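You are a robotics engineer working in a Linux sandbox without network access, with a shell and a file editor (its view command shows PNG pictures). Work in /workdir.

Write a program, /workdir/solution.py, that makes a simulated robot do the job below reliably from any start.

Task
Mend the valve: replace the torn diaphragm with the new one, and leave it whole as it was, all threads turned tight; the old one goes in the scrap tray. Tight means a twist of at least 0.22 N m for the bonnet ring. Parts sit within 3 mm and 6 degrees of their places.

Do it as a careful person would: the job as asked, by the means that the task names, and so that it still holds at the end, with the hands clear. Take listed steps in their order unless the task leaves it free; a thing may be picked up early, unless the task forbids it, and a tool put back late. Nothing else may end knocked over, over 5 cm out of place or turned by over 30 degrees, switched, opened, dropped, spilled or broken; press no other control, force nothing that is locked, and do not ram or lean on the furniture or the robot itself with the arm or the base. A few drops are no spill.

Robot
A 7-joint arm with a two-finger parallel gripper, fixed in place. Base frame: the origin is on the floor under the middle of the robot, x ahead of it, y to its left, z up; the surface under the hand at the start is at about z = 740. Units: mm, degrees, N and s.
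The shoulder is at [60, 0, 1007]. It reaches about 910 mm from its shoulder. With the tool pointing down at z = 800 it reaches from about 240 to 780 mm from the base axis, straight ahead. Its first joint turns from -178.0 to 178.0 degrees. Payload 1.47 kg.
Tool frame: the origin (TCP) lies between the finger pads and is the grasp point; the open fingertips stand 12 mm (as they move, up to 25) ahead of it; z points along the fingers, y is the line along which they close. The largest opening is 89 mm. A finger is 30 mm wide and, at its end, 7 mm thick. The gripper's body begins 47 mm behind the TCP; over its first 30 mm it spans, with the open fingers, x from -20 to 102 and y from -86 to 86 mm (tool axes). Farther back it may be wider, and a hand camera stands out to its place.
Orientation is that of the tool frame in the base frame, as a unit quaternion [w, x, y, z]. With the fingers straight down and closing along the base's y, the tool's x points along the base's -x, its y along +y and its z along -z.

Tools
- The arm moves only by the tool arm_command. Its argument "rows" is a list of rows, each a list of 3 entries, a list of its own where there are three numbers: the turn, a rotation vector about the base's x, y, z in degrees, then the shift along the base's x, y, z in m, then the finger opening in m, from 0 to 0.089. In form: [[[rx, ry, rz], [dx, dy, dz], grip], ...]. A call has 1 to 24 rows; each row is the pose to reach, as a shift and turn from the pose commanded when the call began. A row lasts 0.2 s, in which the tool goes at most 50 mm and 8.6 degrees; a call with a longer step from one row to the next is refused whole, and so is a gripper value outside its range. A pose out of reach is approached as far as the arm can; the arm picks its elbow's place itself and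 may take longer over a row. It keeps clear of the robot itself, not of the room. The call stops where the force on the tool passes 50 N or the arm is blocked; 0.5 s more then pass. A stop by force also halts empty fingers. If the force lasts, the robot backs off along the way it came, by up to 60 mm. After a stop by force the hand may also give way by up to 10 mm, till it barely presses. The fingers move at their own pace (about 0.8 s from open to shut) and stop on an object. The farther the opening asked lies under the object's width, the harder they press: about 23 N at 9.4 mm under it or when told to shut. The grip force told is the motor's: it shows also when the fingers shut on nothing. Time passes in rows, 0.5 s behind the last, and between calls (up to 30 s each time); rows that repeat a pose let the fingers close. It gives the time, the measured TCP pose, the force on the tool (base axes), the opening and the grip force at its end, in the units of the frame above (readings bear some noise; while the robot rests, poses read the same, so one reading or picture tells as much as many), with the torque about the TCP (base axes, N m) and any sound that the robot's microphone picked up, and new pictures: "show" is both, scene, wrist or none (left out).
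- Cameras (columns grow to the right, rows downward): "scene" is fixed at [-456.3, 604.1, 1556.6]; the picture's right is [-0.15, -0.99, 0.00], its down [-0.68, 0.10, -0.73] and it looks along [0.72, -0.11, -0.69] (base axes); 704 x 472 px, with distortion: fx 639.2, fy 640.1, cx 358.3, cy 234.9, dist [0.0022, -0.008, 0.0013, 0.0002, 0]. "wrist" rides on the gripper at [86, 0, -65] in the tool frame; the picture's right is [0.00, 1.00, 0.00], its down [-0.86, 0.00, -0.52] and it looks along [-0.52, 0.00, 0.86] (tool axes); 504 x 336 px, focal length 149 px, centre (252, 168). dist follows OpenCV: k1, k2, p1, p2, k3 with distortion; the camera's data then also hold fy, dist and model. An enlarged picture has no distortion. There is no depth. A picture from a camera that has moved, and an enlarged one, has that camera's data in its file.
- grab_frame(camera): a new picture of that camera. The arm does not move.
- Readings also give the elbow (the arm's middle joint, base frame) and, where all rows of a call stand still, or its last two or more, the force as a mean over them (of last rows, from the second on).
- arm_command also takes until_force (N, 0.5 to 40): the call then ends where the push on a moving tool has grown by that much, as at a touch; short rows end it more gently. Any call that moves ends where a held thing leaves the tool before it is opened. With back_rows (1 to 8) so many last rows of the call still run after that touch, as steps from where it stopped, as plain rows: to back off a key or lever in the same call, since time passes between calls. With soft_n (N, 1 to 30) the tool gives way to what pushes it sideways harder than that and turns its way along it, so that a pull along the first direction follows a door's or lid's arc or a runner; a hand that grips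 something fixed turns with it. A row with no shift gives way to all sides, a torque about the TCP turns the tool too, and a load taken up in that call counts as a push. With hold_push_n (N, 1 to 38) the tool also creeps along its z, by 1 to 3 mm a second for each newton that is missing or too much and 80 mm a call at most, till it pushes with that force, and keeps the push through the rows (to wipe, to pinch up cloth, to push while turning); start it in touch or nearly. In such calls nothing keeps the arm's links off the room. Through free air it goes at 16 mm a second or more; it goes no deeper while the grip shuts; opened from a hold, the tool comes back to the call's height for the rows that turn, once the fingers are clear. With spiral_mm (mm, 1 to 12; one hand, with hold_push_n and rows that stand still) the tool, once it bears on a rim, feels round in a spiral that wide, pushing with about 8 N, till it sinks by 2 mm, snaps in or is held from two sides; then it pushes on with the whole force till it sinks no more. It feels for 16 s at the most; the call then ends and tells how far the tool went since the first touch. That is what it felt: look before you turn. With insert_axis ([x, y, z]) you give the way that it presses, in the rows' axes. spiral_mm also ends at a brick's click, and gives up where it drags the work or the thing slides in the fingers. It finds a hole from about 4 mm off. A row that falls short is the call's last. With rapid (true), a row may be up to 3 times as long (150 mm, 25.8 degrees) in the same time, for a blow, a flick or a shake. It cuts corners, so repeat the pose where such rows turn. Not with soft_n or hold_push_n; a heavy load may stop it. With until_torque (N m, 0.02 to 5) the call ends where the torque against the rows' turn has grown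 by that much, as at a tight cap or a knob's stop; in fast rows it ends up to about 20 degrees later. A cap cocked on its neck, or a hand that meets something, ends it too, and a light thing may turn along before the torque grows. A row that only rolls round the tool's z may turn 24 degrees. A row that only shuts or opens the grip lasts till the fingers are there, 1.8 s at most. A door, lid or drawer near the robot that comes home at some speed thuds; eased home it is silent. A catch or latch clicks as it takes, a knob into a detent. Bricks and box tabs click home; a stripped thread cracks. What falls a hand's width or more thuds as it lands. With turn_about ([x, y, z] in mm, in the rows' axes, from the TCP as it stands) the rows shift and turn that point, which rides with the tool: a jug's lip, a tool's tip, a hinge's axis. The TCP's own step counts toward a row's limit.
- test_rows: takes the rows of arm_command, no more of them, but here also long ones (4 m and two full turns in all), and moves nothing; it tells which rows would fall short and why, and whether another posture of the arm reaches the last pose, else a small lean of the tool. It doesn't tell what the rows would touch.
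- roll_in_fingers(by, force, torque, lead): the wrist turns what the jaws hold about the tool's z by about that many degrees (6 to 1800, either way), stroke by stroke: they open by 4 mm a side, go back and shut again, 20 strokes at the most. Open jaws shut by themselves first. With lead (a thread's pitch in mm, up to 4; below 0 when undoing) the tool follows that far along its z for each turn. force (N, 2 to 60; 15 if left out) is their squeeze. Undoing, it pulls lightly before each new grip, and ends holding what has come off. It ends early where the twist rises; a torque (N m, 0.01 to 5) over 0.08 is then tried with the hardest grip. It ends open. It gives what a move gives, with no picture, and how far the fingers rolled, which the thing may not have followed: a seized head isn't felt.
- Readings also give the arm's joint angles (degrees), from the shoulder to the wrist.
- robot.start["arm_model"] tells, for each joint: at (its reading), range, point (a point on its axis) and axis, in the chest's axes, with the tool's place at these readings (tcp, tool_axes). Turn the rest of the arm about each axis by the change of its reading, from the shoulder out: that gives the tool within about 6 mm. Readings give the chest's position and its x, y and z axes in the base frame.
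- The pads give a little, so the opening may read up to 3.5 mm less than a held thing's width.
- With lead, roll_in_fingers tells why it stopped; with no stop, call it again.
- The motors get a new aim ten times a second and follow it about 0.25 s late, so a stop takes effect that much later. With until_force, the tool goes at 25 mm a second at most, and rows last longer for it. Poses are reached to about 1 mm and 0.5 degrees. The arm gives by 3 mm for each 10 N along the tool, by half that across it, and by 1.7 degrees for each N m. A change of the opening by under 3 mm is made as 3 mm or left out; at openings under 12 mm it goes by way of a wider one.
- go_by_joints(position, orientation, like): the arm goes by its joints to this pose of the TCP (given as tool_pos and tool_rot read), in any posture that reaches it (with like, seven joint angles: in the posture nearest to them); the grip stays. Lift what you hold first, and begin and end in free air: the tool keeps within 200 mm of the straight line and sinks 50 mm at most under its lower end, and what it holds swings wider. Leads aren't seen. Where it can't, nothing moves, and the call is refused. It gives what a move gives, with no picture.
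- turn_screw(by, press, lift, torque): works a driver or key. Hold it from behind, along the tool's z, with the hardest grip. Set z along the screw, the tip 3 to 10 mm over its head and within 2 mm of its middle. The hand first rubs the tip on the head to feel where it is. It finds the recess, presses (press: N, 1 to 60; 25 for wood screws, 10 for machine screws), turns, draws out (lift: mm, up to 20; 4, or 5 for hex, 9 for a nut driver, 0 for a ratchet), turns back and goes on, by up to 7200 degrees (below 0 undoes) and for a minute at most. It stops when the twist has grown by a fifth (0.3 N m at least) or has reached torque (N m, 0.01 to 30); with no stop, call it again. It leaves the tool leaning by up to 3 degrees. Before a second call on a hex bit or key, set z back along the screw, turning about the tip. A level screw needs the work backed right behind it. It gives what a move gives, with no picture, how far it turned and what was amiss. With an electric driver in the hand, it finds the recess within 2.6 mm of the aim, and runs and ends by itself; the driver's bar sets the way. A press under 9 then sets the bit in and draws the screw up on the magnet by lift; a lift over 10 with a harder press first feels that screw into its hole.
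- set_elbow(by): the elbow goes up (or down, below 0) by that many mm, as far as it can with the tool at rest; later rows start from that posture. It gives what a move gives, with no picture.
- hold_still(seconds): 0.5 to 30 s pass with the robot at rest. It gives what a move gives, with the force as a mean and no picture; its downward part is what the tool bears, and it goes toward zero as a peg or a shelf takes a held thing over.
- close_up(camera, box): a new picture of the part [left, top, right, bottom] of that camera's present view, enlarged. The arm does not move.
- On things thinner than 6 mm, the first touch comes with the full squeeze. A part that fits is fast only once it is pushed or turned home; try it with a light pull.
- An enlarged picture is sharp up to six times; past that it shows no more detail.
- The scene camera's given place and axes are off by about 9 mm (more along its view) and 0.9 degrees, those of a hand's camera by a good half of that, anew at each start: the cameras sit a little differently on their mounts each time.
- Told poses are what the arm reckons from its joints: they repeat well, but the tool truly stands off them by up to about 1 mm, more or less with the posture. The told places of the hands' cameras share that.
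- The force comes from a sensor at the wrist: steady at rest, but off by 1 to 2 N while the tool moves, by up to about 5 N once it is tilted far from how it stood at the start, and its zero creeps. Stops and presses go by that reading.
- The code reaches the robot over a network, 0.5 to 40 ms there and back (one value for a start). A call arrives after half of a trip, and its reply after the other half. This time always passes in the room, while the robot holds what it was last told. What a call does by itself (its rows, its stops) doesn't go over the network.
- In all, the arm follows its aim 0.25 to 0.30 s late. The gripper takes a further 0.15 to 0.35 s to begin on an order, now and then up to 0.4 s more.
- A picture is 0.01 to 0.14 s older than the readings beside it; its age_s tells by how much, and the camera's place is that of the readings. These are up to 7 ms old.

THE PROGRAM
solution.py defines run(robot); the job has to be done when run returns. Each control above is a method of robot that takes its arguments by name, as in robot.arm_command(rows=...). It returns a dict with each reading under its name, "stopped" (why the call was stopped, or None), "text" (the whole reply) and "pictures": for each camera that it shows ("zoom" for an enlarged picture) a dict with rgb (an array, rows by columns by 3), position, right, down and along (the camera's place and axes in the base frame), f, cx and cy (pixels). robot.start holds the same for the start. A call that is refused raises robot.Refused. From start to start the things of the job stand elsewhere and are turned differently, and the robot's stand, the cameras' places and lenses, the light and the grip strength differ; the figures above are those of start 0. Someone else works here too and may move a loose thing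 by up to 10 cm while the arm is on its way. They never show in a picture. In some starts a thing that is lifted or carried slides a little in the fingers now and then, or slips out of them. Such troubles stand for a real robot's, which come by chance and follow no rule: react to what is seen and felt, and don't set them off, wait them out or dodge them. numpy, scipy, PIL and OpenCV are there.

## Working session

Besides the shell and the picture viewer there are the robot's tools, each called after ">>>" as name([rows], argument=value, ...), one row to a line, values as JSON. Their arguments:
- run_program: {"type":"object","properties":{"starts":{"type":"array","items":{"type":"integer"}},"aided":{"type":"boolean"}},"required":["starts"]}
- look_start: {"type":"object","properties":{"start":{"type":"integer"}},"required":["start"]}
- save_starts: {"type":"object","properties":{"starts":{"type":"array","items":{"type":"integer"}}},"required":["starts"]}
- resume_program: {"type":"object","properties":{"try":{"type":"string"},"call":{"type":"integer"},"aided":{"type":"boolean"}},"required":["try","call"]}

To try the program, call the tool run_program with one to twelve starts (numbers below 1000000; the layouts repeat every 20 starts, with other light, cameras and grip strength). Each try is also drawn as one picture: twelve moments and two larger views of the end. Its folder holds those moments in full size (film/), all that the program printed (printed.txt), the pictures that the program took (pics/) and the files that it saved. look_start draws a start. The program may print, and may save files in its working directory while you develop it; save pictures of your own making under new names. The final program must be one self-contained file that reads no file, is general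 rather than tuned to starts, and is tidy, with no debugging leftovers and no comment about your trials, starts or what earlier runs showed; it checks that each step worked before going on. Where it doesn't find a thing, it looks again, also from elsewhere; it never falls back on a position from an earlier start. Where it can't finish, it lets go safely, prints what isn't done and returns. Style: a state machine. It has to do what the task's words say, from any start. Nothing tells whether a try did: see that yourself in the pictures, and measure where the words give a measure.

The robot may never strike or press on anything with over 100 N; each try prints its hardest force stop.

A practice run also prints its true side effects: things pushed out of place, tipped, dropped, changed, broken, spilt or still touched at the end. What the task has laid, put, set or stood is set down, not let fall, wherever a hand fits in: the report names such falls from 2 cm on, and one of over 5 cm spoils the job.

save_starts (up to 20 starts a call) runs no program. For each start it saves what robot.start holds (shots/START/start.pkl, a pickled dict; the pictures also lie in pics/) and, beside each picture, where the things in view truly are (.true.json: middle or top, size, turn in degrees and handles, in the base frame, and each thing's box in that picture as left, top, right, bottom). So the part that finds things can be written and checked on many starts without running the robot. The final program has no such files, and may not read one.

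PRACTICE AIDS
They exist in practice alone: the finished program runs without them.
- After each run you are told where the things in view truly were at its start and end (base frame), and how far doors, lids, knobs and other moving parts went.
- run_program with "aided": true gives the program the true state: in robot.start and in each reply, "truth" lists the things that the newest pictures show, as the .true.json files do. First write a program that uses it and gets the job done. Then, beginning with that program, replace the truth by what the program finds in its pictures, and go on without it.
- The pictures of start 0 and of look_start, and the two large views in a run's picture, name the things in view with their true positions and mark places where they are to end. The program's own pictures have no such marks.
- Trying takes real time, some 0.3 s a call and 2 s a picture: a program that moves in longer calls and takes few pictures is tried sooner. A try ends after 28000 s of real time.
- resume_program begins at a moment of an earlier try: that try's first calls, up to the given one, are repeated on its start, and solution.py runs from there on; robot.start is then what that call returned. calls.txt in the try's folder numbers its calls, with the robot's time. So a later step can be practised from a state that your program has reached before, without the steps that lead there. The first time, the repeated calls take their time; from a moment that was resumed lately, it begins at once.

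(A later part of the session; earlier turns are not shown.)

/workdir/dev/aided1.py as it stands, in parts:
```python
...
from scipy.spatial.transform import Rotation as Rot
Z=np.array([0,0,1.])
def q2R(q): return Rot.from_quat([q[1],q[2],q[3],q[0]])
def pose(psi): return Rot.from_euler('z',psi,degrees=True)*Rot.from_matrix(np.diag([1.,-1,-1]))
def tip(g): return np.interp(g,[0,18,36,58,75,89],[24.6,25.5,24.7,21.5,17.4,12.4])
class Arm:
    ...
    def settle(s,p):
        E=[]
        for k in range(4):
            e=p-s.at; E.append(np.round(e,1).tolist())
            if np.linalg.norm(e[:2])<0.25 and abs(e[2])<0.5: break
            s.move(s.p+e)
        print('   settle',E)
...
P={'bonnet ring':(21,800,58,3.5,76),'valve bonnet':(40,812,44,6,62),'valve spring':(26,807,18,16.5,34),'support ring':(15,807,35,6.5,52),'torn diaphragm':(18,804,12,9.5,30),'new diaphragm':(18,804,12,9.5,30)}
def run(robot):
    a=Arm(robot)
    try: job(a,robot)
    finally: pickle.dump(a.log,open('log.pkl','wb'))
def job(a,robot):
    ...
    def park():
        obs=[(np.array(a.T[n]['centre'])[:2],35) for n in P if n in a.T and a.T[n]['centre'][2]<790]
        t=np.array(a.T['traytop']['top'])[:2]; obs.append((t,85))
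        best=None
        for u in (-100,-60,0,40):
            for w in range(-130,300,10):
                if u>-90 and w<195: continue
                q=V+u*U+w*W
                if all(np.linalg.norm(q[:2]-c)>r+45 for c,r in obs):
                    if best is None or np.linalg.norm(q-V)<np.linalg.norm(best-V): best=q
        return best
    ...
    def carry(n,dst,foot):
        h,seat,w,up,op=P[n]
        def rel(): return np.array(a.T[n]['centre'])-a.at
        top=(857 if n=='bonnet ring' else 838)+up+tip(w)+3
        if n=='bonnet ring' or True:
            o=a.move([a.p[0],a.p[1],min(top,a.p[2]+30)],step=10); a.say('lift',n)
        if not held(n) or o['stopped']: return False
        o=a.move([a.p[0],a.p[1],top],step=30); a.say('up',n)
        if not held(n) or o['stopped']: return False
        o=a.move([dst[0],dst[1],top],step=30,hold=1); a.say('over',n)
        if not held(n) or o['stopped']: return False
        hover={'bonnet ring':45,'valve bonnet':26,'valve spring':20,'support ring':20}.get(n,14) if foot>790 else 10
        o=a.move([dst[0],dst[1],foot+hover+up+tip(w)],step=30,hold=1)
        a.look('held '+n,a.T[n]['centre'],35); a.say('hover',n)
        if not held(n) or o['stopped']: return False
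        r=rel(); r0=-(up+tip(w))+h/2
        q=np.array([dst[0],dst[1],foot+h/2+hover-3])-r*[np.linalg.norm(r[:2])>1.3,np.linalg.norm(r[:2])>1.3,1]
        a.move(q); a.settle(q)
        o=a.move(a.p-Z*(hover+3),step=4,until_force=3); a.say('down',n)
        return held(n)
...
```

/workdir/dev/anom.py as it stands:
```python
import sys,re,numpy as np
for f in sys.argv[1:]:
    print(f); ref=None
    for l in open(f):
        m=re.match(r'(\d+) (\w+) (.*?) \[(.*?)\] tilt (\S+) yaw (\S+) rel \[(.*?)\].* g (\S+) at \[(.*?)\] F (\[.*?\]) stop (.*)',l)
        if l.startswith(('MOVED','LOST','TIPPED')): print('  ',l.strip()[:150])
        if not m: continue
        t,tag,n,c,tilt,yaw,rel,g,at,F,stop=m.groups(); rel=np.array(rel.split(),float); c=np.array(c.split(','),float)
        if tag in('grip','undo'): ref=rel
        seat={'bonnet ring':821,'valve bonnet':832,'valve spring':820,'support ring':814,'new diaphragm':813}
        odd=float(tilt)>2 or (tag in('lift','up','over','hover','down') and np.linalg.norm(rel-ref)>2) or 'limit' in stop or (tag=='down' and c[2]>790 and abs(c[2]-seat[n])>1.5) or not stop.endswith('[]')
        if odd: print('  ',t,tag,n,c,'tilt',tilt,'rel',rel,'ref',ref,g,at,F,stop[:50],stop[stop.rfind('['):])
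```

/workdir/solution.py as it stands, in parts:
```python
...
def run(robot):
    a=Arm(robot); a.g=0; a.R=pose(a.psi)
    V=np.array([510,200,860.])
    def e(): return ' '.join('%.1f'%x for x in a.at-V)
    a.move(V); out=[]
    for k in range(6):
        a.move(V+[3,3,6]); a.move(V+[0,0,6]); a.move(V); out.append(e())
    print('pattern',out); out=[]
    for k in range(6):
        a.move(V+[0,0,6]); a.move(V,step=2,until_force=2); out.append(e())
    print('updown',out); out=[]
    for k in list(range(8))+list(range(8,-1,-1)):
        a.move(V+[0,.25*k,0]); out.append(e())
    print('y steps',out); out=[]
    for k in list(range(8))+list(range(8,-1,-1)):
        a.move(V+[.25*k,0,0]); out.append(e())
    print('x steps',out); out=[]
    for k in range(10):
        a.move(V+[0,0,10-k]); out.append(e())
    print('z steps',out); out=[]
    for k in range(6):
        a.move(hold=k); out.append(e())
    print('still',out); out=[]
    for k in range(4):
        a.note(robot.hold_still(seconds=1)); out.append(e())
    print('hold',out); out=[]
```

View /workdir/pics/a.png

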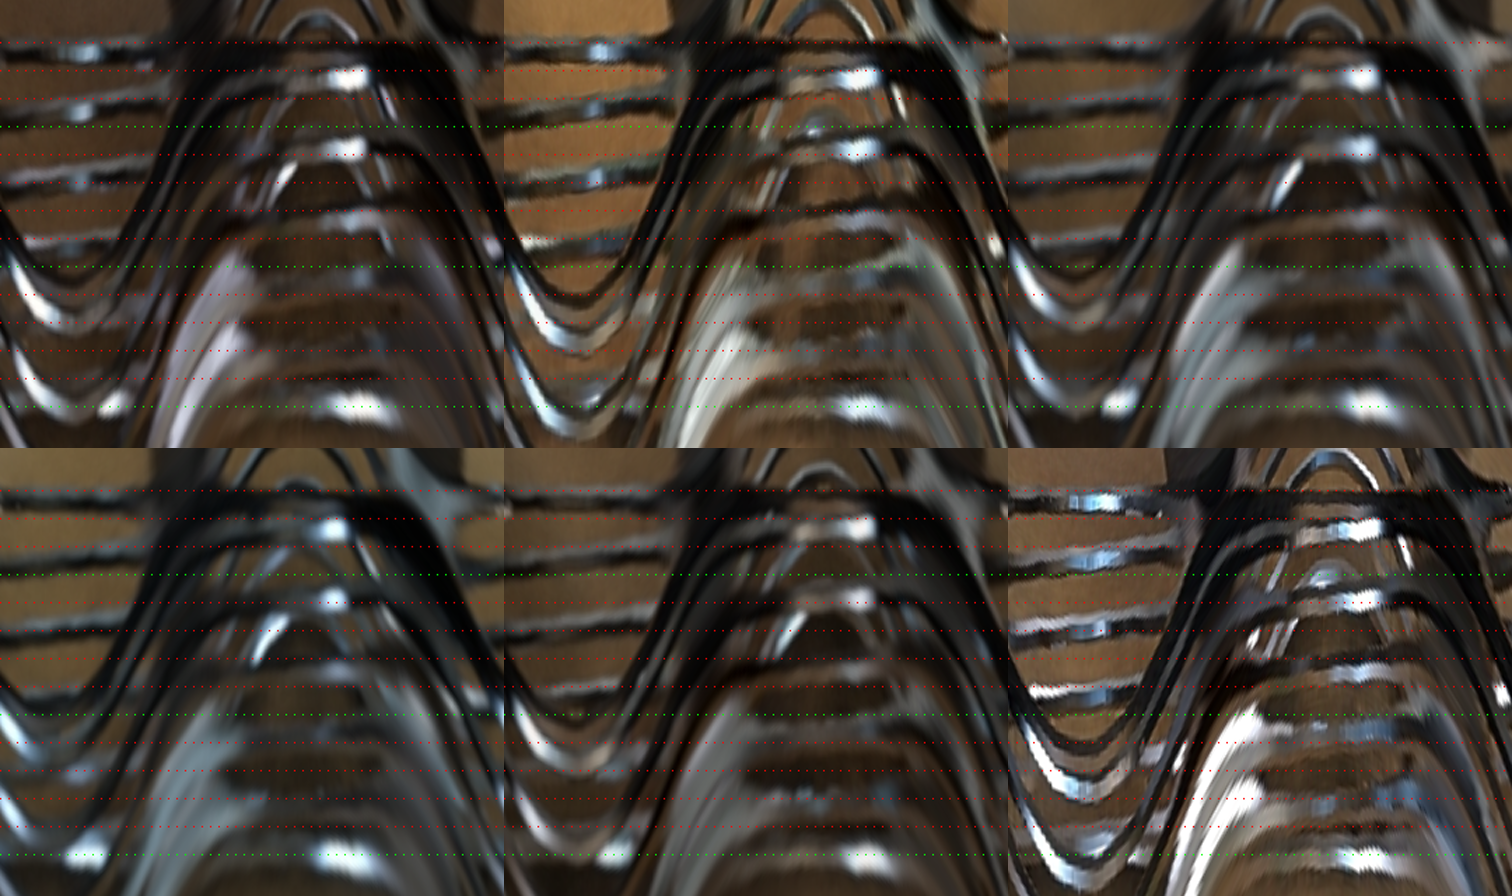

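View /workdir/pics/b.png

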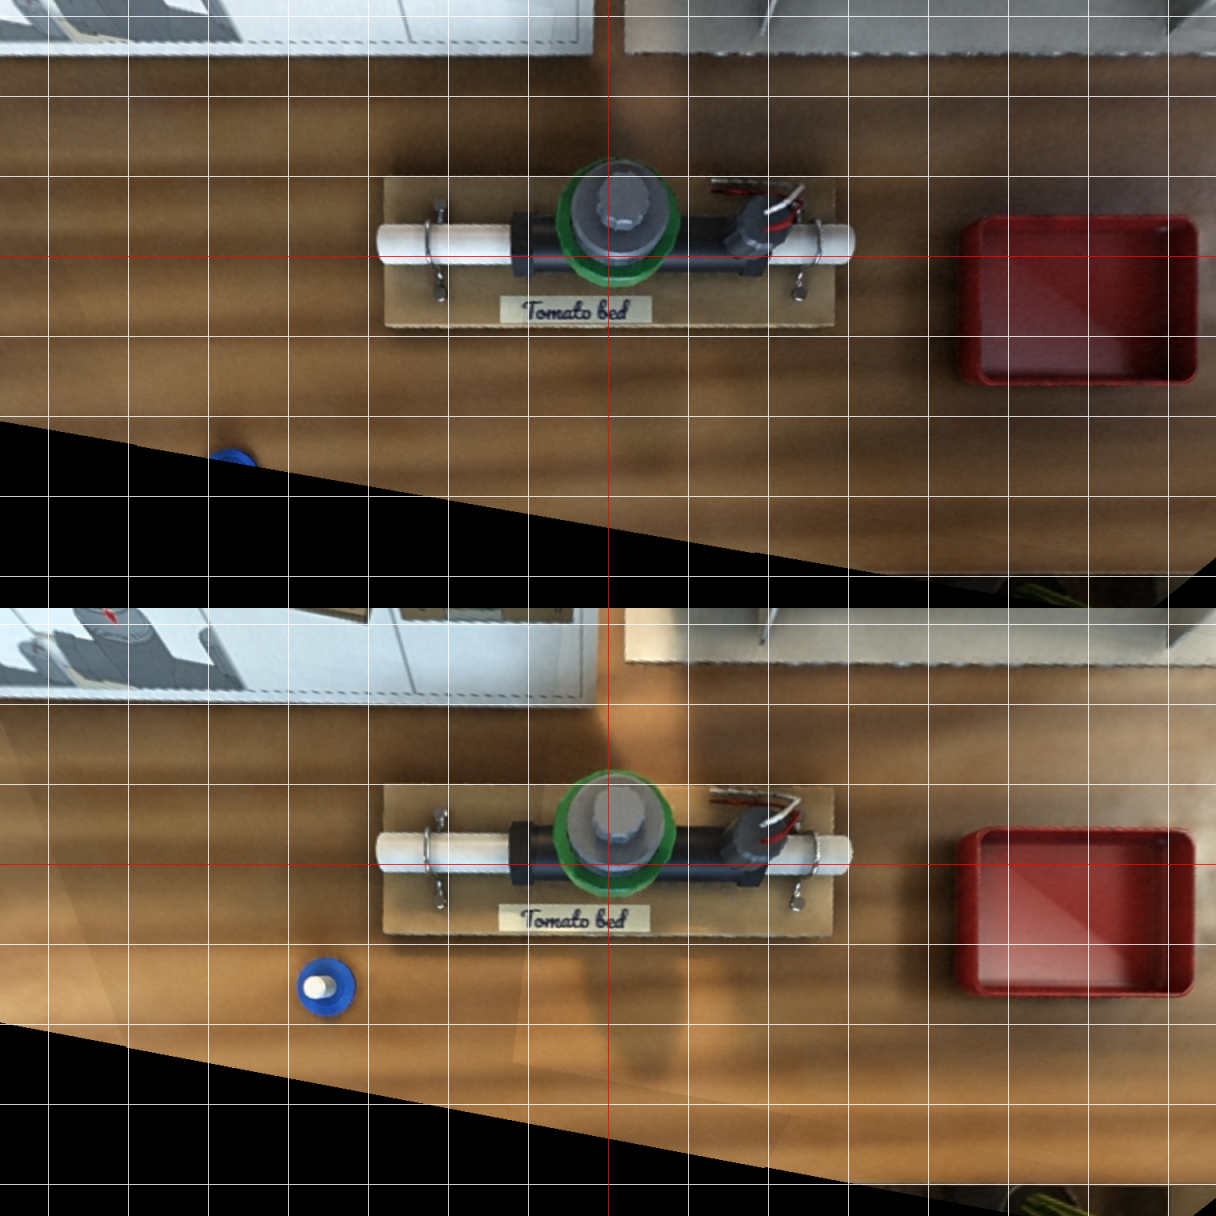

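```bash
cd /workdir; python3 - <<'E'
s=open('dev/aided1.py').read()
s=s.replace("Z=np.array([0,0,1.])","Z=np.array([0,0,1.])\nimport builtins\nTR=open('trace.txt','w')\ndef print(*a): builtins.print(*a,file=TR,flush=True)",1)
s=s.replace("if all(np.linalg.norm(q[:2]-c)>r+45 for c,r in obs):","if np.linalg.norm(q[:2]-[60,0])<690 and all(np.linalg.norm(q[:2]-c)>r+45 for c,r in obs):")
s=s.replace("for u in (-100,-60,0,40):","for u in (-150,-95,-60,0,40):")
s=s.replace("for k in range(4):\n            e=p-s.at","for k in range(2):\n            e=p-s.at")
s=s.replace("step=4,until_force=3","step=2,until_force=2")
s=s.replace("def run(robot):","def run(robot):\n    ")
open('dev/aided1.py','w').write(s)
E
cp dev/aided1.py solution.py
```

```text
(no output)
```

>>> run_program(starts=[9,10,11,12,13,14,15,16,17,18,19,27], aided=true)

```text
start 9: the program ran to its end; ended at 401 s after 256 calls; force stops 0; side effects: none; picture: runs/013_start9/film.png
truly, at the start (base frame, mm): new diaphragm middle [194.0, 544.0, 749.0], turned 152.0 degrees; valve bonnet middle [325.0, 537.0, 832.0], turned -45.0 degrees; bonnet ring middle [325.0, 537.0, 811.0], turned -45.0 degrees; scrap tray top [502.0, 318.0, 744.0], turned -45.0 degrees; scrap tray middle [502.0, 318.0, 750.0], turned -45.0 degrees; pickling jar leaflet middle [637.0, 538.0, 873.0], turned 135.0 degrees
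truly, at the end (base frame, mm): valve bonnet middle [325.0, 537.0, 832.0], turned -45.0 degrees; bonnet ring middle [325.0, 537.0, 810.0], turned 8.0 degrees; torn diaphragm middle [503.0, 319.0, 753.0], turned -45.0 degrees; scrap tray top [502.0, 318.0, 744.0], turned -45.0 degrees; valve leaflet middle [325.0, 848.0, 873.0], turned -45.0 degrees; scrap tray middle [502.0, 318.0, 750.0], turned -45.0 degrees; pickling jar leaflet middle [637.0, 538.0, 873.0], turned 135.0 degrees

start 10: the program ran to its end; ended at 385 s after 246 calls; force stops 0; side effects: none; picture: runs/013_start10/film.png
truly, at the start (base frame, mm): new diaphragm middle [536.0, 510.0, 749.0], turned -169.0 degrees; valve bonnet middle [460.0, 300.0, 832.0], turned -90.0 degrees; bonnet ring middle [460.0, 300.0, 811.0], turned -90.0 degrees; scrap tray top [430.0, 20.0, 744.0], turned -90.0 degrees; valve leaflet middle [679.0, 520.0, 873.0], turned -90.0 degrees; scrap tray middle [430.0, 20.0, 750.0], turned -90.0 degrees; pickling jar leaflet middle [681.0, 80.0, 873.0], turned 90.0 degrees
truly, at the end (base frame, mm): valve bonnet middle [460.0, 300.0, 832.0], turned -90.0 degrees; bonnet ring middle [460.0, 300.0, 810.0], turned -7.0 degrees; torn diaphragm middle [430.0, 21.0, 753.0], turned -90.0 degrees; scrap tray top [431.0, 20.0, 744.0], turned -90.0 degrees; valve leaflet middle [679.0, 520.0, 873.0], turned -90.0 degrees; scrap tray middle [431.0, 20.0, 750.0], turned -90.0 degrees; pickling jar leaflet middle [681.0, 80.0, 873.0], turned 90.0 degrees

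start 11: the program ran to its end; ended at 385 s after 245 calls; force stops 0; side effects: none; picture: runs/013_start11/film.png
truly, at the start (base frame, mm): new diaphragm middle [137.0, 374.0, 749.0], turned 57.0 degrees; valve bonnet middle [255.0, 467.0, 832.0], turned -45.0 degrees; bonnet ring middle [255.0, 467.0, 811.0], turned -45.0 degrees; scrap tray top [431.0, 247.0, 744.0], turned -45.0 degrees; pickling jar leaflet middle [567.0, 468.0, 873.0], turned 135.0 degrees; scrap tray middle [431.0, 247.0, 750.0], turned -45.0 degrees
truly, at the end (base frame, mm): valve bonnet middle [255.0, 467.0, 832.0], turned -46.0 degrees; bonnet ring middle [255.0, 467.0, 816.0], turned -176.0 degrees; torn diaphragm middle [430.0, 247.0, 753.0], turned -45.0 degrees; scrap tray top [432.0, 248.0, 744.0], turned -45.0 degrees; scrap tray middle [432.0, 248.0, 750.0], turned -45.0 degrees; valve leaflet middle [266.0, 792.0, 873.0], turned -45.0 degrees; pickling jar leaflet middle [567.0, 468.0, 873.0], turned 135.0 degrees

start 12: the program ran to its end; ended at 377 s after 241 calls; force stops 1, the hardest at 50 N; side effects: none; picture: runs/013_start12/film.png
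truly, at the start (base frame, mm): new diaphragm middle [9.0, 556.0, 749.0], turned 116.0 degrees; valve bonnet middle [184.0, 537.0, 832.0], turned -45.0 degrees; bonnet ring middle [184.0, 537.0, 811.0], turned -45.0 degrees; scrap tray top [361.0, 318.0, 744.0], turned -45.0 degrees; valve leaflet middle [169.0, 832.0, 873.0], turned -46.0 degrees
truly, at the end (base frame, mm): valve bonnet middle [185.0, 537.0, 832.0], turned -46.0 degrees; bonnet ring middle [184.0, 537.0, 810.0], turned 22.0 degrees; torn diaphragm middle [360.0, 318.0, 753.0], turned -46.0 degrees; scrap tray top [361.0, 318.0, 744.0], turned -45.0 degrees; valve leaflet middle [169.0, 832.0, 873.0], turned -46.0 degrees; scrap tray middle [361.0, 318.0, 750.0], turned -45.0 degrees; pickling jar leaflet middle [496.0, 538.0, 873.0], turned 135.0 degrees

start 13: the program ran to its end; ended at 380 s after 246 calls; force stops 0; side effects: none; picture: runs/013_start13/film.png
truly, at the start (base frame, mm): new diaphragm middle [327.0, 209.0, 749.0], turned -58.0 degrees; valve bonnet middle [460.0, 200.0, 832.0], turned -90.0 degrees; bonnet ring middle [460.0, 200.0, 811.0], turned -90.0 degrees; scrap tray top [430.0, -80.0, 744.0], turned -90.0 degrees; valve leaflet middle [657.0, 417.0, 873.0], turned -90.0 degrees
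truly, at the end (base frame, mm): valve bonnet middle [459.0, 200.0, 832.0], turned -90.0 degrees; bonnet ring middle [460.0, 200.0, 810.0], turned -59.0 degrees; torn diaphragm middle [431.0, -80.0, 753.0], turned -91.0 degrees; scrap tray top [430.0, -80.0, 744.0], turned -90.0 degrees; valve leaflet middle [657.0, 417.0, 873.0], turned -90.0 degrees; scrap tray middle [430.0, -80.0, 750.0], turned -90.0 degrees; pickling jar leaflet middle [681.0, -20.0, 873.0], turned 90.0 degrees

start 14: the program ran to its end; ended at 381 s after 249 calls; force stops 0; side effects: none; picture: runs/013_start14/film.png
truly, at the start (base frame, mm): new diaphragm middle [473.0, 503.0, 749.0], turned -53.0 degrees; valve bonnet middle [560.0, 350.0, 832.0], turned -90.0 degrees; bonnet ring middle [560.0, 350.0, 811.0], turned -90.0 degrees; scrap tray top [530.0, 70.0, 744.0], turned -90.0 degrees; scrap tray middle [530.0, 70.0, 750.0], turned -90.0 degrees
truly, at the end (base frame, mm): valve bonnet middle [560.0, 350.0, 832.0], turned -91.0 degrees; bonnet ring middle [560.0, 350.0, 810.0], turned -13.0 degrees; torn diaphragm middle [530.0, 70.0, 753.0], turned -90.0 degrees; scrap tray top [530.0, 70.0, 744.0], turned -90.0 degrees; valve leaflet middle [773.0, 572.0, 873.0], turned -89.0 degrees; scrap tray middle [530.0, 70.0, 750.0], turned -90.0 degrees; pickling jar leaflet middle [781.0, 130.0, 873.0], turned 90.0 degrees

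start 15: the program ran to its end; ended at 374 s after 247 calls; force stops 0; side effects: none; picture: runs/013_start15/film.png
truly, at the start (base frame, mm): new diaphragm middle [-11.0, 706.0, 749.0], turned -102.0 degrees; valve bonnet middle [149.0, 573.0, 832.0], turned -45.0 degrees; bonnet ring middle [149.0, 573.0, 811.0], turned -45.0 degrees; scrap tray top [325.0, 353.0, 744.0], turned -45.0 degrees; scrap tray middle [325.0, 353.0, 750.0], turned -45.0 degrees; pickling jar leaflet middle [461.0, 574.0, 873.0], turned 135.0 degrees
truly, at the end (base frame, mm): valve bonnet middle [149.0, 572.0, 832.0], turned -50.0 degrees; bonnet ring middle [149.0, 573.0, 810.0], turned 31.0 degrees; torn diaphragm middle [326.0, 353.0, 753.0], turned -45.0 degrees; scrap tray top [326.0, 354.0, 744.0], turned -45.0 degrees; valve leaflet middle [148.0, 883.0, 873.0], turned -45.0 degrees; scrap tray middle [326.0, 354.0, 750.0], turned -45.0 degrees; pickling jar leaflet middle [461.0, 574.0, 873.0], turned 135.0 degrees

start 16: the program ran to its end; ended at 385 s after 250 calls; force stops 0; side effects: none; picture: runs/013_start16/film.png
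truly, at the start (base frame, mm): new diaphragm middle [178.0, 472.0, 749.0], turned -26.0 degrees; valve bonnet middle [290.0, 502.0, 832.0], turned -45.0 degrees; bonnet ring middle [290.0, 502.0, 811.0], turned -45.0 degrees; scrap tray top [467.0, 283.0, 744.0], turned -45.0 degrees
truly, at the end (base frame, mm): valve bonnet middle [290.0, 501.0, 832.0], turned -46.0 degrees; bonnet ring middle [290.0, 502.0, 810.0], turned 20.0 degrees; torn diaphragm middle [467.0, 284.0, 753.0], turned -46.0 degrees; scrap tray top [467.0, 283.0, 744.0], turned -45.0 degrees; valve leaflet middle [279.0, 798.0, 873.0], turned -44.0 degrees; scrap tray middle [467.0, 283.0, 750.0], turned -45.0 degrees; pickling jar leaflet middle [602.0, 503.0, 873.0], turned 135.0 degrees

start 17: the program ran to its end; ended at 379 s after 243 calls; force stops 0; side effects: none; picture: runs/013_start17/film.png
truly, at the start (base frame, mm): new diaphragm middle [25.0, 651.0, 749.0], turned -43.0 degrees; valve bonnet middle [255.0, 537.0, 832.0], turned -45.0 degrees; bonnet ring middle [255.0, 537.0, 811.0], turned -45.0 degrees; scrap tray top [431.0, 318.0, 744.0], turned -45.0 degrees
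truly, at the end (base frame, mm): valve bonnet middle [255.0, 537.0, 832.0], turned -46.0 degrees; bonnet ring middle [255.0, 537.0, 810.0], turned 19.0 degrees; torn diaphragm middle [431.0, 318.0, 753.0], turned -46.0 degrees; scrap tray top [432.0, 318.0, 744.0], turned -45.0 degrees; valve leaflet middle [254.0, 848.0, 873.0], turned -45.0 degrees; scrap tray middle [432.0, 318.0, 750.0], turned -45.0 degrees; pickling jar leaflet middle [567.0, 538.0, 873.0], turned 135.0 degrees

start 18: the program ran to its end; ended at 388 s after 248 calls; force stops 0; side effects: none; picture: runs/013_start18/film.png
truly, at the start (base frame, mm): new diaphragm middle [536.0, 247.0, 749.0], turned 132.0 degrees; valve bonnet middle [460.0, 250.0, 832.0], turned -90.0 degrees; bonnet ring middle [460.0, 250.0, 811.0], turned -90.0 degrees; scrap tray top [430.0, -30.0, 744.0], turned -90.0 degrees; scrap tray middle [430.0, -30.0, 750.0], turned -90.0 degrees; pickling jar leaflet middle [681.0, 30.0, 873.0], turned 90.0 degrees
truly, at the end (base frame, mm): valve bonnet middle [460.0, 250.0, 832.0], turned -92.0 degrees; bonnet ring middle [460.0, 250.0, 810.0], turned -9.0 degrees; torn diaphragm middle [430.0, -30.0, 753.0], turned -90.0 degrees; scrap tray top [431.0, -30.0, 744.0], turned -90.0 degrees; valve leaflet middle [679.0, 470.0, 873.0], turned -90.0 degrees; scrap tray middle [431.0, -30.0, 750.0], turned -90.0 degrees; pickling jar leaflet middle [681.0, 30.0, 873.0], turned 90.0 degrees

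start 19: the program ran to its end; ended at 283 s after 206 calls; force stops 0; side effects: none; picture: runs/013_start19/film.png
truly, at the start (base frame, mm): new diaphragm middle [64.0, 536.0, 749.0], turned -82.0 degrees; valve bonnet middle [255.0, 537.0, 832.0], turned -45.0 degrees; bonnet ring middle [255.0, 537.0, 811.0], turned -45.0 degrees; scrap tray top [431.0, 318.0, 744.0], turned -45.0 degrees
truly, at the end (base frame, mm): new diaphragm middle [254.0, 538.0, 813.0], turned -82.0 degrees; support ring middle [254.0, 538.0, 814.0], turned -44.0 degrees; valve spring middle [93.0, 663.0, 749.0], turned -84.0 degrees; valve bonnet middle [245.0, 413.0, 760.0], turned -45.0 degrees; bonnet ring middle [188.0, 470.0, 751.0], turned -155.0 degrees; torn diaphragm middle [432.0, 319.0, 753.0], turned -45.0 degrees; scrap tray top [431.0, 318.0, 744.0], turned -45.0 degrees; valve leaflet middle [254.0, 848.0, 873.0], turned -45.0 degrees; hanger cup middle [-254.0, 933.0, 777.0], turned -45.0 degrees

start 27: the program ran to its end; ended at 374 s after 241 calls; force stops 0; side effects: none; picture: runs/013_start27/film.png
truly, at the start (base frame, mm): new diaphragm middle [101.0, 509.0, 749.0], turned -73.0 degrees; valve bonnet middle [113.0, 608.0, 832.0], turned -45.0 degrees; bonnet ring middle [113.0, 608.0, 811.0], turned -45.0 degrees; scrap tray top [290.0, 389.0, 744.0], turned -45.0 degrees; scrap tray middle [290.0, 389.0, 750.0], turned -45.0 degrees
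truly, at the end (base frame, mm): valve bonnet middle [113.0, 608.0, 832.0], turned -46.0 degrees; bonnet ring middle [113.0, 608.0, 810.0], turned 30.0 degrees; torn diaphragm middle [290.0, 389.0, 753.0], turned -49.0 degrees; scrap tray top [290.0, 389.0, 744.0], turned -45.0 degrees; valve leaflet middle [112.0, 918.0, 873.0], turned -45.0 degrees; scrap tray middle [290.0, 389.0, 750.0], turned -45.0 degrees; pickling jar leaflet middle [425.0, 609.0, 873.0], turned 135.0 degrees
```

```bash
cd /workdir; python3 dev/anom.py runs/013_start*/trace.txt | grep -v "down.*tilt [012] .*stopped in row" | cut -c1-190
```

```text
runs/013_start10/trace.txt
runs/013_start11/trace.txt
runs/013_start12/trace.txt
runs/013_start13/trace.txt
runs/013_start14/trace.txt
   232 hover new diaphragm [560. 349. 832.] tilt 0 rel [-1.1  0.4 20.5] ref [-1.3  0.1 25.9] 10.8 558.9, 349.4, 852.5 [0.1, 0.1, 0.1]  [] []
runs/013_start15/trace.txt
runs/013_start16/trace.txt
runs/013_start17/trace.txt
runs/013_start18/trace.txt
runs/013_start19/trace.txt
   276 lift valve spring [ 90. 675. 750.] tilt 85 rel [23.6 -1.2 62.2] ref [ 0.6 -0.3 28.8] 3.7 113.1, 678.5, 812.3 [-0.1, -0.1, -0.3] stopped in row 3: the held thing left the tool; th []
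   LOST valve spring time: 275.7
   278 lost valve spring [ 93. 663. 749.] tilt 90 rel [ 21.7 -13.4  63.1] ref [ 0.6 -0.3 28.8] 3.7 113.2, 678.5, 812.1 [-0.1, 0.1, -0.5]  [] []
   280 lost valve spring [ 93. 663. 749.] tilt 90 rel [ 21.  -14.5 180.7] ref [ 0.6 -0.3 28.8] 88.8 112.7, 678.2, 929.8 [0.1, 0.4, -0.3]  [] []
   283 pre valve spring [ 93. 663. 749.] tilt 90 rel [-0.4  0.  57.7] ref [ 0.6 -0.3 28.8] 34.0 92.6, 662.8, 806.7 [0.0, 0.0, -0.2]  [] []
   TIPPED valve spring
runs/013_start27/trace.txt
   194 over torn diaphragm [291. 388. 853.] tilt 0 rel [-0.5  0.1 22.4] ref [-0.3 -0.3 25.3] 10.8 290.5, 387.9, 875.4 [0.0, -0.3, -0.1]  [] []
   196 hover torn diaphragm [291. 389. 766.] tilt 0 rel [-0.5  0.6 22.8] ref [-0.3 -0.3 25.3] 10.8 290.5, 388.4, 788.8 [0.0, -0.3, 0.0]  [] []
runs/013_start9/trace.txt
   249 lift support ring [130. 597. 747.] tilt 0 rel [ 0.1 -0.1 52.9] ref [ 0.3 -0.2 23.4] 20.8 130.1, 597.1, 799.9 [0.1, -0.3, 0.2]  [] []
   LOST support ring time: 248.8
```

```bash
cd /workdir; tail -5 runs/013_start11/trace.txt | cut -c1-260; echo; grep -B1 -A1 "undo" runs/013_start12/trace.txt | cut -c1-260;  tail -3 runs/013_start12/trace.txt | cut -c1-260; echo; for s in 10 13 14 15 16 17 18 27 9; do tail -2 runs/013_start$s/trace.txt | head -1; done | tr '\n' ';'; echo; grep -A16 "^249 lift\|^248 lift" runs/013_start9/trace.txt | grep -v "chest\|joint\|elbow" | cut -c1-240; grep -h "down" runs/013*/trace.txt | awk '{print $3,$4,$7}' | grep -v " 7[0-9][0-9]" | sort | uniq -c | tr '\n' ';'
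```

```text
311 hover bonnet ring [254.0, 467.0, 865.0] tilt 0 yaw -146.0 rel [ 0.4  0.4 15. ] seen True g 57.5 at [254.4, 466.6, 880.0] F [-0.3, 0.0, -0.4] stop  []
   settle [[0.5, -0.1, 0.1], [0.6, -0.1, 0.0]]
318 down bonnet ring [255.0, 467.0, 821.0] tilt 0 yaw -145.0 rel [ 0.   0.1 14.5] seen True g 57.5 at [255.0, 466.9, 835.5] F [-0.2, 0.2, 0.7] stop stopped in row 22: the force on the tool changed by as much  []
391.0 8
383 tight bonnet ring [255.0, 467.0, 816.0] tilt 0 yaw -176.0 rel [-1.   0.6 16.6] seen True g 72.1 at [253.7, 467.0, 832.6] F [0.5, -0.2, 0.4] stop  []

-800.0 5 [34.5, 34.8, 49.3, 106.0, -32.5, 54.4, -166.5]
94 undo bonnet ring [184.0, 537.0, 819.0] tilt 0 yaw 35.0 rel [-0.1 -0.7 15.5] seen True g 72.0 at [183.2, 537.0, 834.5] F [-0.2, -0.2, 0.0] stop  []
-180.0 2 [32.1, 35.6, 52.5, 105.6, -34.2, 56.0, -165.2]
111 undo bonnet ring [184.0, 537.0, 826.0] tilt 1 yaw -146.0 rel [ 0.2 -0.4 15.3] seen True g 57.7 at [183.5, 537.2, 841.3] F [-0.2, -0.2, -0.3] stop it has come off its thread and is still held []
112 lift bonnet ring [183.0, 537.0, 856.0] tilt 1 yaw -146.0 rel [ 0.3 -0.3 15.1] seen True g 57.7 at [182.8, 537.3, 871.1] F [0.2, -0.1, -0.5] stop  []
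314 down bonnet ring [184.0, 537.0, 820.0] tilt 0 yaw -157.0 rel [ 4.2 -0.1 17.9] seen True g 57.7 at [188.0, 537.6, 837.9] F [3.8, 3.8, 1.2] stop stopped in row 22: the force on the tool passed its limit at []
896.0 7
376 tight bonnet ring [184.0, 537.0, 810.0] tilt 0 yaw 22.0 rel [-0.6  0.7 19.5] seen True g 72.0 at [183.9, 538.0, 829.5] F [0.1, 0.2, -0.3] stop the twist at the wrist rose to the torque asked for []

910.0 7;893.0 7;883.0 7;902.0 7;905.0 7;915.0 7;903.0 7;896.0 7;891.0 7;
249 lift support ring [130.0, 597.0, 747.0] tilt 0 yaw -45.0 rel [ 0.1 -0.1 52.9] seen False g 20.8 at [130.1, 597.1, 799.9] F [0.1, -0.3, 0.2] stop  []
LOST support ring time: 248.8
tool_pos: [130.1, 597.1, 799.9]
tool_rot: [0.0, -0.044, 0.999, 0.0]
force: [0.1, -0.3, 0.2]
torque: [0.05, 0.02, 0.0]
grip_width: 20.8
gripper_force: 0.2
251 lost support ring [130.0, 597.0, 747.0] tilt 0 yaw -45.0 rel [ 0.  -0.3 52.9] seen False g 20.8 at [130.0, 597.3, 799.9] F [0.0, -0.1, 0.0] stop  []
252 lost support ring [121.0, 675.0, 747.0] tilt 0 yaw -52.0 rel [  2.6  77.6 183.6] seen True g 88.4 at [130.2, 597.2, 930.3] F [0.1, -0.3, 0.3] stop  []
256 pre support ring [121.0, 675.0, 747.0] tilt 0 yaw -52.0 rel [ 0.2 -0.2 51.8] seen True g 51.6 at [121.1, 675.1, 798.8] F [0.0, 0.0, 0.1] stop  []
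   settle [[-0.4, -0.9, 0.3], [0.2, 0.7, 0.1]]
      1 bonnet ring 820.0];     10 bonnet ring 821.0];      9 new diaphragm 813.0];      3 new diaphragm 819.0];      9 support ring 814.0];      2 support ring 817.0];      1 support ring 818.0];     10 valve bonnet 832.0];      1 valve bonnet 840.0];      9 valve spring 820.0];      2 valve spring 834.0];
```

```bash
cd /workdir; ls; ls dev runs | head -100; cat dev/aided1.py
```

```text
dev
lib0.py
mm.py
mont.py
pics
runs
shots
solution.py
start0
dev:
aided1.py
anom.py
base1.py
bund.py
fix.pkl
ins.py
show.py
spr.py
v0.py

runs:
002_start1
003_start4
004_start4
005_start4
006_start4
007_start4
008_start4
009_start0
009_start1
009_start2
009_start3
009_start5
009_start6
009_start7
009_start8
010_start8
011_start8
012_start8
013_start10
013_start11
013_start12
013_start13
013_start14
013_start15
013_start16
013_start17
013_start18
013_start19
013_start27
013_start9
import numpy as np, cv2, pickle
from scipy.spatial.transform import Rotation as Rot
Z=np.array([0,0,1.])
import builtins
TR=open('trace.txt','w')
def print(*a): builtins.print(*a,file=TR,flush=True)
def q2R(q): return Rot.from_quat([q[1],q[2],q[3],q[0]])
def pose(psi): return Rot.from_euler('z',psi,degrees=True)*Rot.from_matrix(np.diag([1.,-1,-1]))
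def tip(g): return np.interp(g,[0,18,36,58,75,89],[24.6,25.5,24.7,21.5,17.4,12.4])
class Arm:
    def __init__(s,robot):
        s.r=robot; s.T={}; s.log=[]; s.g=89; s.note(robot.start)
        th=np.degrees(np.arctan2(s.at[1],s.at[0]-60)); s.psi=th-robot.start['joint angles'][6]; s.sync()
    def note(s,o):
        if 'tool_pos' in o: s.o=o; s.at=np.array(o['tool_pos'],float); s.Rm=q2R(o['tool_rot'])
        s.now=[]
        for x in o.get('truth',[]):
            if 'centre' in x: s.T[x['name']]=x; s.now.append(x['name'])
            elif x['name']=='scrap tray': s.T['traytop']=x
        return o
    def sync(s):
        s.p=s.at.copy(); s.R=s.Rm; x=s.R.apply([1,0,0]); a=np.degrees(np.arctan2(x[1],x[0])); s.psi+=(a-s.psi+180)%360-180
    def move(s,p=None,psi=None,g=None,step=40,hold=0,**kw):
        p=s.p.copy() if p is None else np.array(p,float); psi=s.psi if psi is None else psi
        if g is not None: s.g=g
        n=max(1,int(np.ceil(max(np.linalg.norm(p-s.p)/step,abs(psi-s.psi)/7.5))))
        way=[(s.p+(p-s.p)*(i+1)/n,s.psi+(psi-s.psi)*(i+1)/n) for i in range(n)]; way+=[way[-1]]*hold
        for k in range(0,len(way),22):
            w=way[k:k+22]
            rows=[[list((pose(a)*s.R.inv()).as_rotvec(degrees=True)),list((q-s.p)/1000),s.g/1000] for q,a in w]
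            o=s.note(s.r.arm_command(rows=rows,**kw))
            if o['stopped']:
                s.psi=w[-1][1]; s.sync(); return o
            s.p,s.psi=w[-1]; s.R=pose(s.psi)
        return o
    def settle(s,p):
        E=[]
        for k in range(2):
            e=p-s.at; E.append(np.round(e,1).tolist())
            if np.linalg.norm(e[:2])<0.25 and abs(e[2])<0.5: break
            s.move(s.p+e)
        print('   settle',E)
    def look(s,tag,P,half):
        Rc=s.Rm*Rot.from_matrix(np.array([[0,1,0],[-.8556,0,-.5176],[-.5176,0,.8556]]).T)
        d=Rc.inv().apply(np.array(P)-s.at-s.Rm.apply([86,0,-65])); u,v=252+148.6*d[0]/d[2],168+148.6*d[1]/d[2]
        h=int(np.clip(148.6*half/d[2],28,168)); w=int(h*1.5)
        u=int(np.clip(u,w,504-w)); v=int(np.clip(v,h,336-h))
        o=s.note(s.r.close_up(camera='wrist',box=[u-w,v-h,u+w,v+h]))
        s.log.append(dict(tag=tag,cam=o['pictures']['zoom'],truth={k:s.T[k] for k in s.now},at=s.at,q=s.o['tool_rot'],grip=s.o['grip_width']))
    def say(s,tag,name):
        x=s.T.get(name); o=s.o
        rel=s.Rm.inv().apply(np.array(x['centre'])-s.at).round(1)
        print(f"{o['time']:.0f} {tag} {name} {x['centre']} tilt {x['tilt']} yaw {x['yaw']} rel {rel} seen {name in s.now} g {o['grip_width']} at {o['tool_pos']} F {o['force']} stop {(o['stopped'] or '')[:60]} {[l for l in o['text'].splitlines() if 'sound' in l or 'heard' in l]}")
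# name: height, seat z, grip width, tips over foot, opening
P={'bonnet ring':(21,800,58,3.5,76),'valve bonnet':(40,812,44,6,62),'valve spring':(26,807,18,16.5,34),'support ring':(15,807,35,6.5,52),'torn diaphragm':(18,804,12,9.5,30),'new diaphragm':(18,804,12,9.5,30)}
def run(robot):
    
    a=Arm(robot)
    try: job(a,robot)
    finally: pickle.dump(a.log,open('log.pkl','wb'))
def job(a,robot):
    V=np.array(a.T['bonnet ring']['centre'])*[1,1,0]; phi=a.T['bonnet ring']['yaw']+90
    U=np.array([np.cos(np.radians(phi)),np.sin(np.radians(phi)),0]); W=np.cross(Z,U)
    psi=phi+140
    a.move([a.at[0],a.at[1],max(a.at[2],1060)])
    a.move(V-60*U+Z*1060,psi,hold=1); a.look('over',V+Z*740,999)
    a.move(V+Z*1000+20*U,phi+170,hold=1); a.look('over',V+Z*740-50*U,999); a.look('over',V+Z*740-40*U+100*W,170); a.look('over',V+Z*740-40*U-200*W,170)
    for z,ang in ((930,170),(930,80),(930,-10),(930,-100),(875,-100),(875,-10),(875,80),(875,170)):
        a.move(V+Z*z,phi+ang,hold=1); a.look('cal',V+Z*825,42)
    parks=[]
    def park():
        obs=[(np.array(a.T[n]['centre'])[:2],35) for n in P if n in a.T and a.T[n]['centre'][2]<790]
        t=np.array(a.T['traytop']['top'])[:2]; obs.append((t,85))
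        best=None
        for u in (-150,-95,-60,0,40):
            for w in range(-130,300,10):
                if u>-90 and w<195: continue
                q=V+u*U+w*W
                if np.linalg.norm(q[:2]-[60,0])<690 and all(np.linalg.norm(q[:2]-c)>r+45 for c,r in obs):
                    if best is None or np.linalg.norm(q-V)<np.linalg.norm(best-V): best=q
        return best
    def grab(n):
        h,seat,w,up,op=P[n]
        for k in range(3):
            c=np.array(a.T[n]['centre'],float) if n in a.T else V+Z*(seat+h/2)
            a.move([a.p[0],a.p[1],max(a.p[2],885)]); a.move([c[0],c[1],885],psi,g=op)
            a.move([c[0],c[1],c[2]+h/2+45],hold=1); a.look('pre '+n,c,40); a.say('pre',n)
            if np.linalg.norm(np.array(a.T[n]['centre'])-c)<4: break
            print('MOVED',n,c,a.T[n]['centre'])
        if a.T[n]['tilt']>15: print('TIPPED',n); raise SystemExit
        c=np.array(a.T[n]['centre'],float)
        q=c+Z*(-h/2+up+tip(w))
        a.move(q+Z*3,step=15); a.settle(q+Z*3); a.move(a.p-3*Z)
        a.move(g=max(0,w-14),hold=3); a.look('grip '+n,c,35); a.say('grip',n)
    def held(n):
        return a.o['grip_width']>P[n][2]-5
    def carry(n,dst,foot):
        h,seat,w,up,op=P[n]
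        def rel(): return np.array(a.T[n]['centre'])-a.at
        top=(857 if n=='bonnet ring' else 838)+up+tip(w)+3
        if n=='bonnet ring' or True:
            o=a.move([a.p[0],a.p[1],min(top,a.p[2]+30)],step=10); a.say('lift',n)
        if not held(n) or o['stopped']: return False
        o=a.move([a.p[0],a.p[1],top],step=30); a.say('up',n)
        if not held(n) or o['stopped']: return False
        o=a.move([dst[0],dst[1],top],step=30,hold=1); a.say('over',n)
        if not held(n) or o['stopped']: return False
        hover={'bonnet ring':45,'valve bonnet':26,'valve spring':20,'support ring':20}.get(n,14) if foot>790 else 10
        o=a.move([dst[0],dst[1],foot+hover+up+tip(w)],step=30,hold=1)
        a.look('held '+n,a.T[n]['centre'],35); a.say('hover',n)
        if not held(n) or o['stopped']: return False
        r=rel(); r0=-(up+tip(w))+h/2
        q=np.array([dst[0],dst[1],foot+h/2+hover-3])-r*[np.linalg.norm(r[:2])>1.3,np.linalg.norm(r[:2])>1.3,1]
        a.move(q); a.settle(q)
        o=a.move(a.p-Z*(hover+3),step=2,until_force=2); a.say('down',n)
        return held(n)
    def release(n):
        a.move(g=P[n][4],hold=2); a.move(a.p+Z*45,step=20,hold=1); a.look('left '+n,a.T[n]['centre'],40); a.say('left',n)
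    def transfer(n,dst,foot,first=True,rel=True):
        for k in range(4):
            if first or k: grab(n)
            if carry(n,dst() if callable(dst) else dst,foot):
                if rel: release(n)
                return
            print('LOST',n,a.o['text'])
            a.note(robot.hold_still(seconds=1.5)); a.say('lost',n)
            a.move([a.p[0],a.p[1],930],g=89,hold=1); a.look('lost '+n,a.T[n]['centre'],999); a.look('lost '+n,a.T[n]['centre'],100); a.say('lost',n)
    n='bonnet ring'
    grab(n)
    for k in range(3):
        o=a.note(robot.roll_in_fingers(by=-1200,force=30,lead=-3.8)); a.sync(); print(o['fingers rolled'],o['strokes'],o['joint angles']); a.say('undo',n)
        if held(n) and o['grip_width']<62: break
    a.g=44; a.psi=np.degrees(np.arctan2(a.at[1],a.at[0]-60))-o['joint angles'][6]; a.sync()
    transfer(n,park,740,first=False)
    for n in ('valve bonnet','valve spring','support ring'): transfer(n,park,740)
    transfer('torn diaphragm',lambda:a.T['traytop']['top'],744)
    a.move(a.p*[1,1,0]+Z*885); a.move(V+Z*885,hold=1); a.look('empty',V+Z*810,40); a.move(V+Z*850,hold=1); a.look('empty',V+Z*810,35)
    a.move(V+Z*1000+20*U,phi+170,g=89,hold=1); a.look('over',V+Z*740-50*U,999); a.look('over',V+Z*740-40*U+100*W,170); a.look('over',V+Z*740-40*U-200*W,170)
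    for n in ('new diaphragm','support ring','valve spring','valve bonnet'): transfer(n,V,P[n][1])
    n='bonnet ring'
    transfer(n,V,810,rel=False)
    o=a.note(robot.roll_in_fingers(by=1200,force=20,lead=3.8,torque=0.35)); a.sync(); print(o['fingers rolled'],o['strokes']); a.say('tight',n)
    a.g=76; a.move(a.p+Z*60,hold=1); a.look('end',V+Z*820,42)
```

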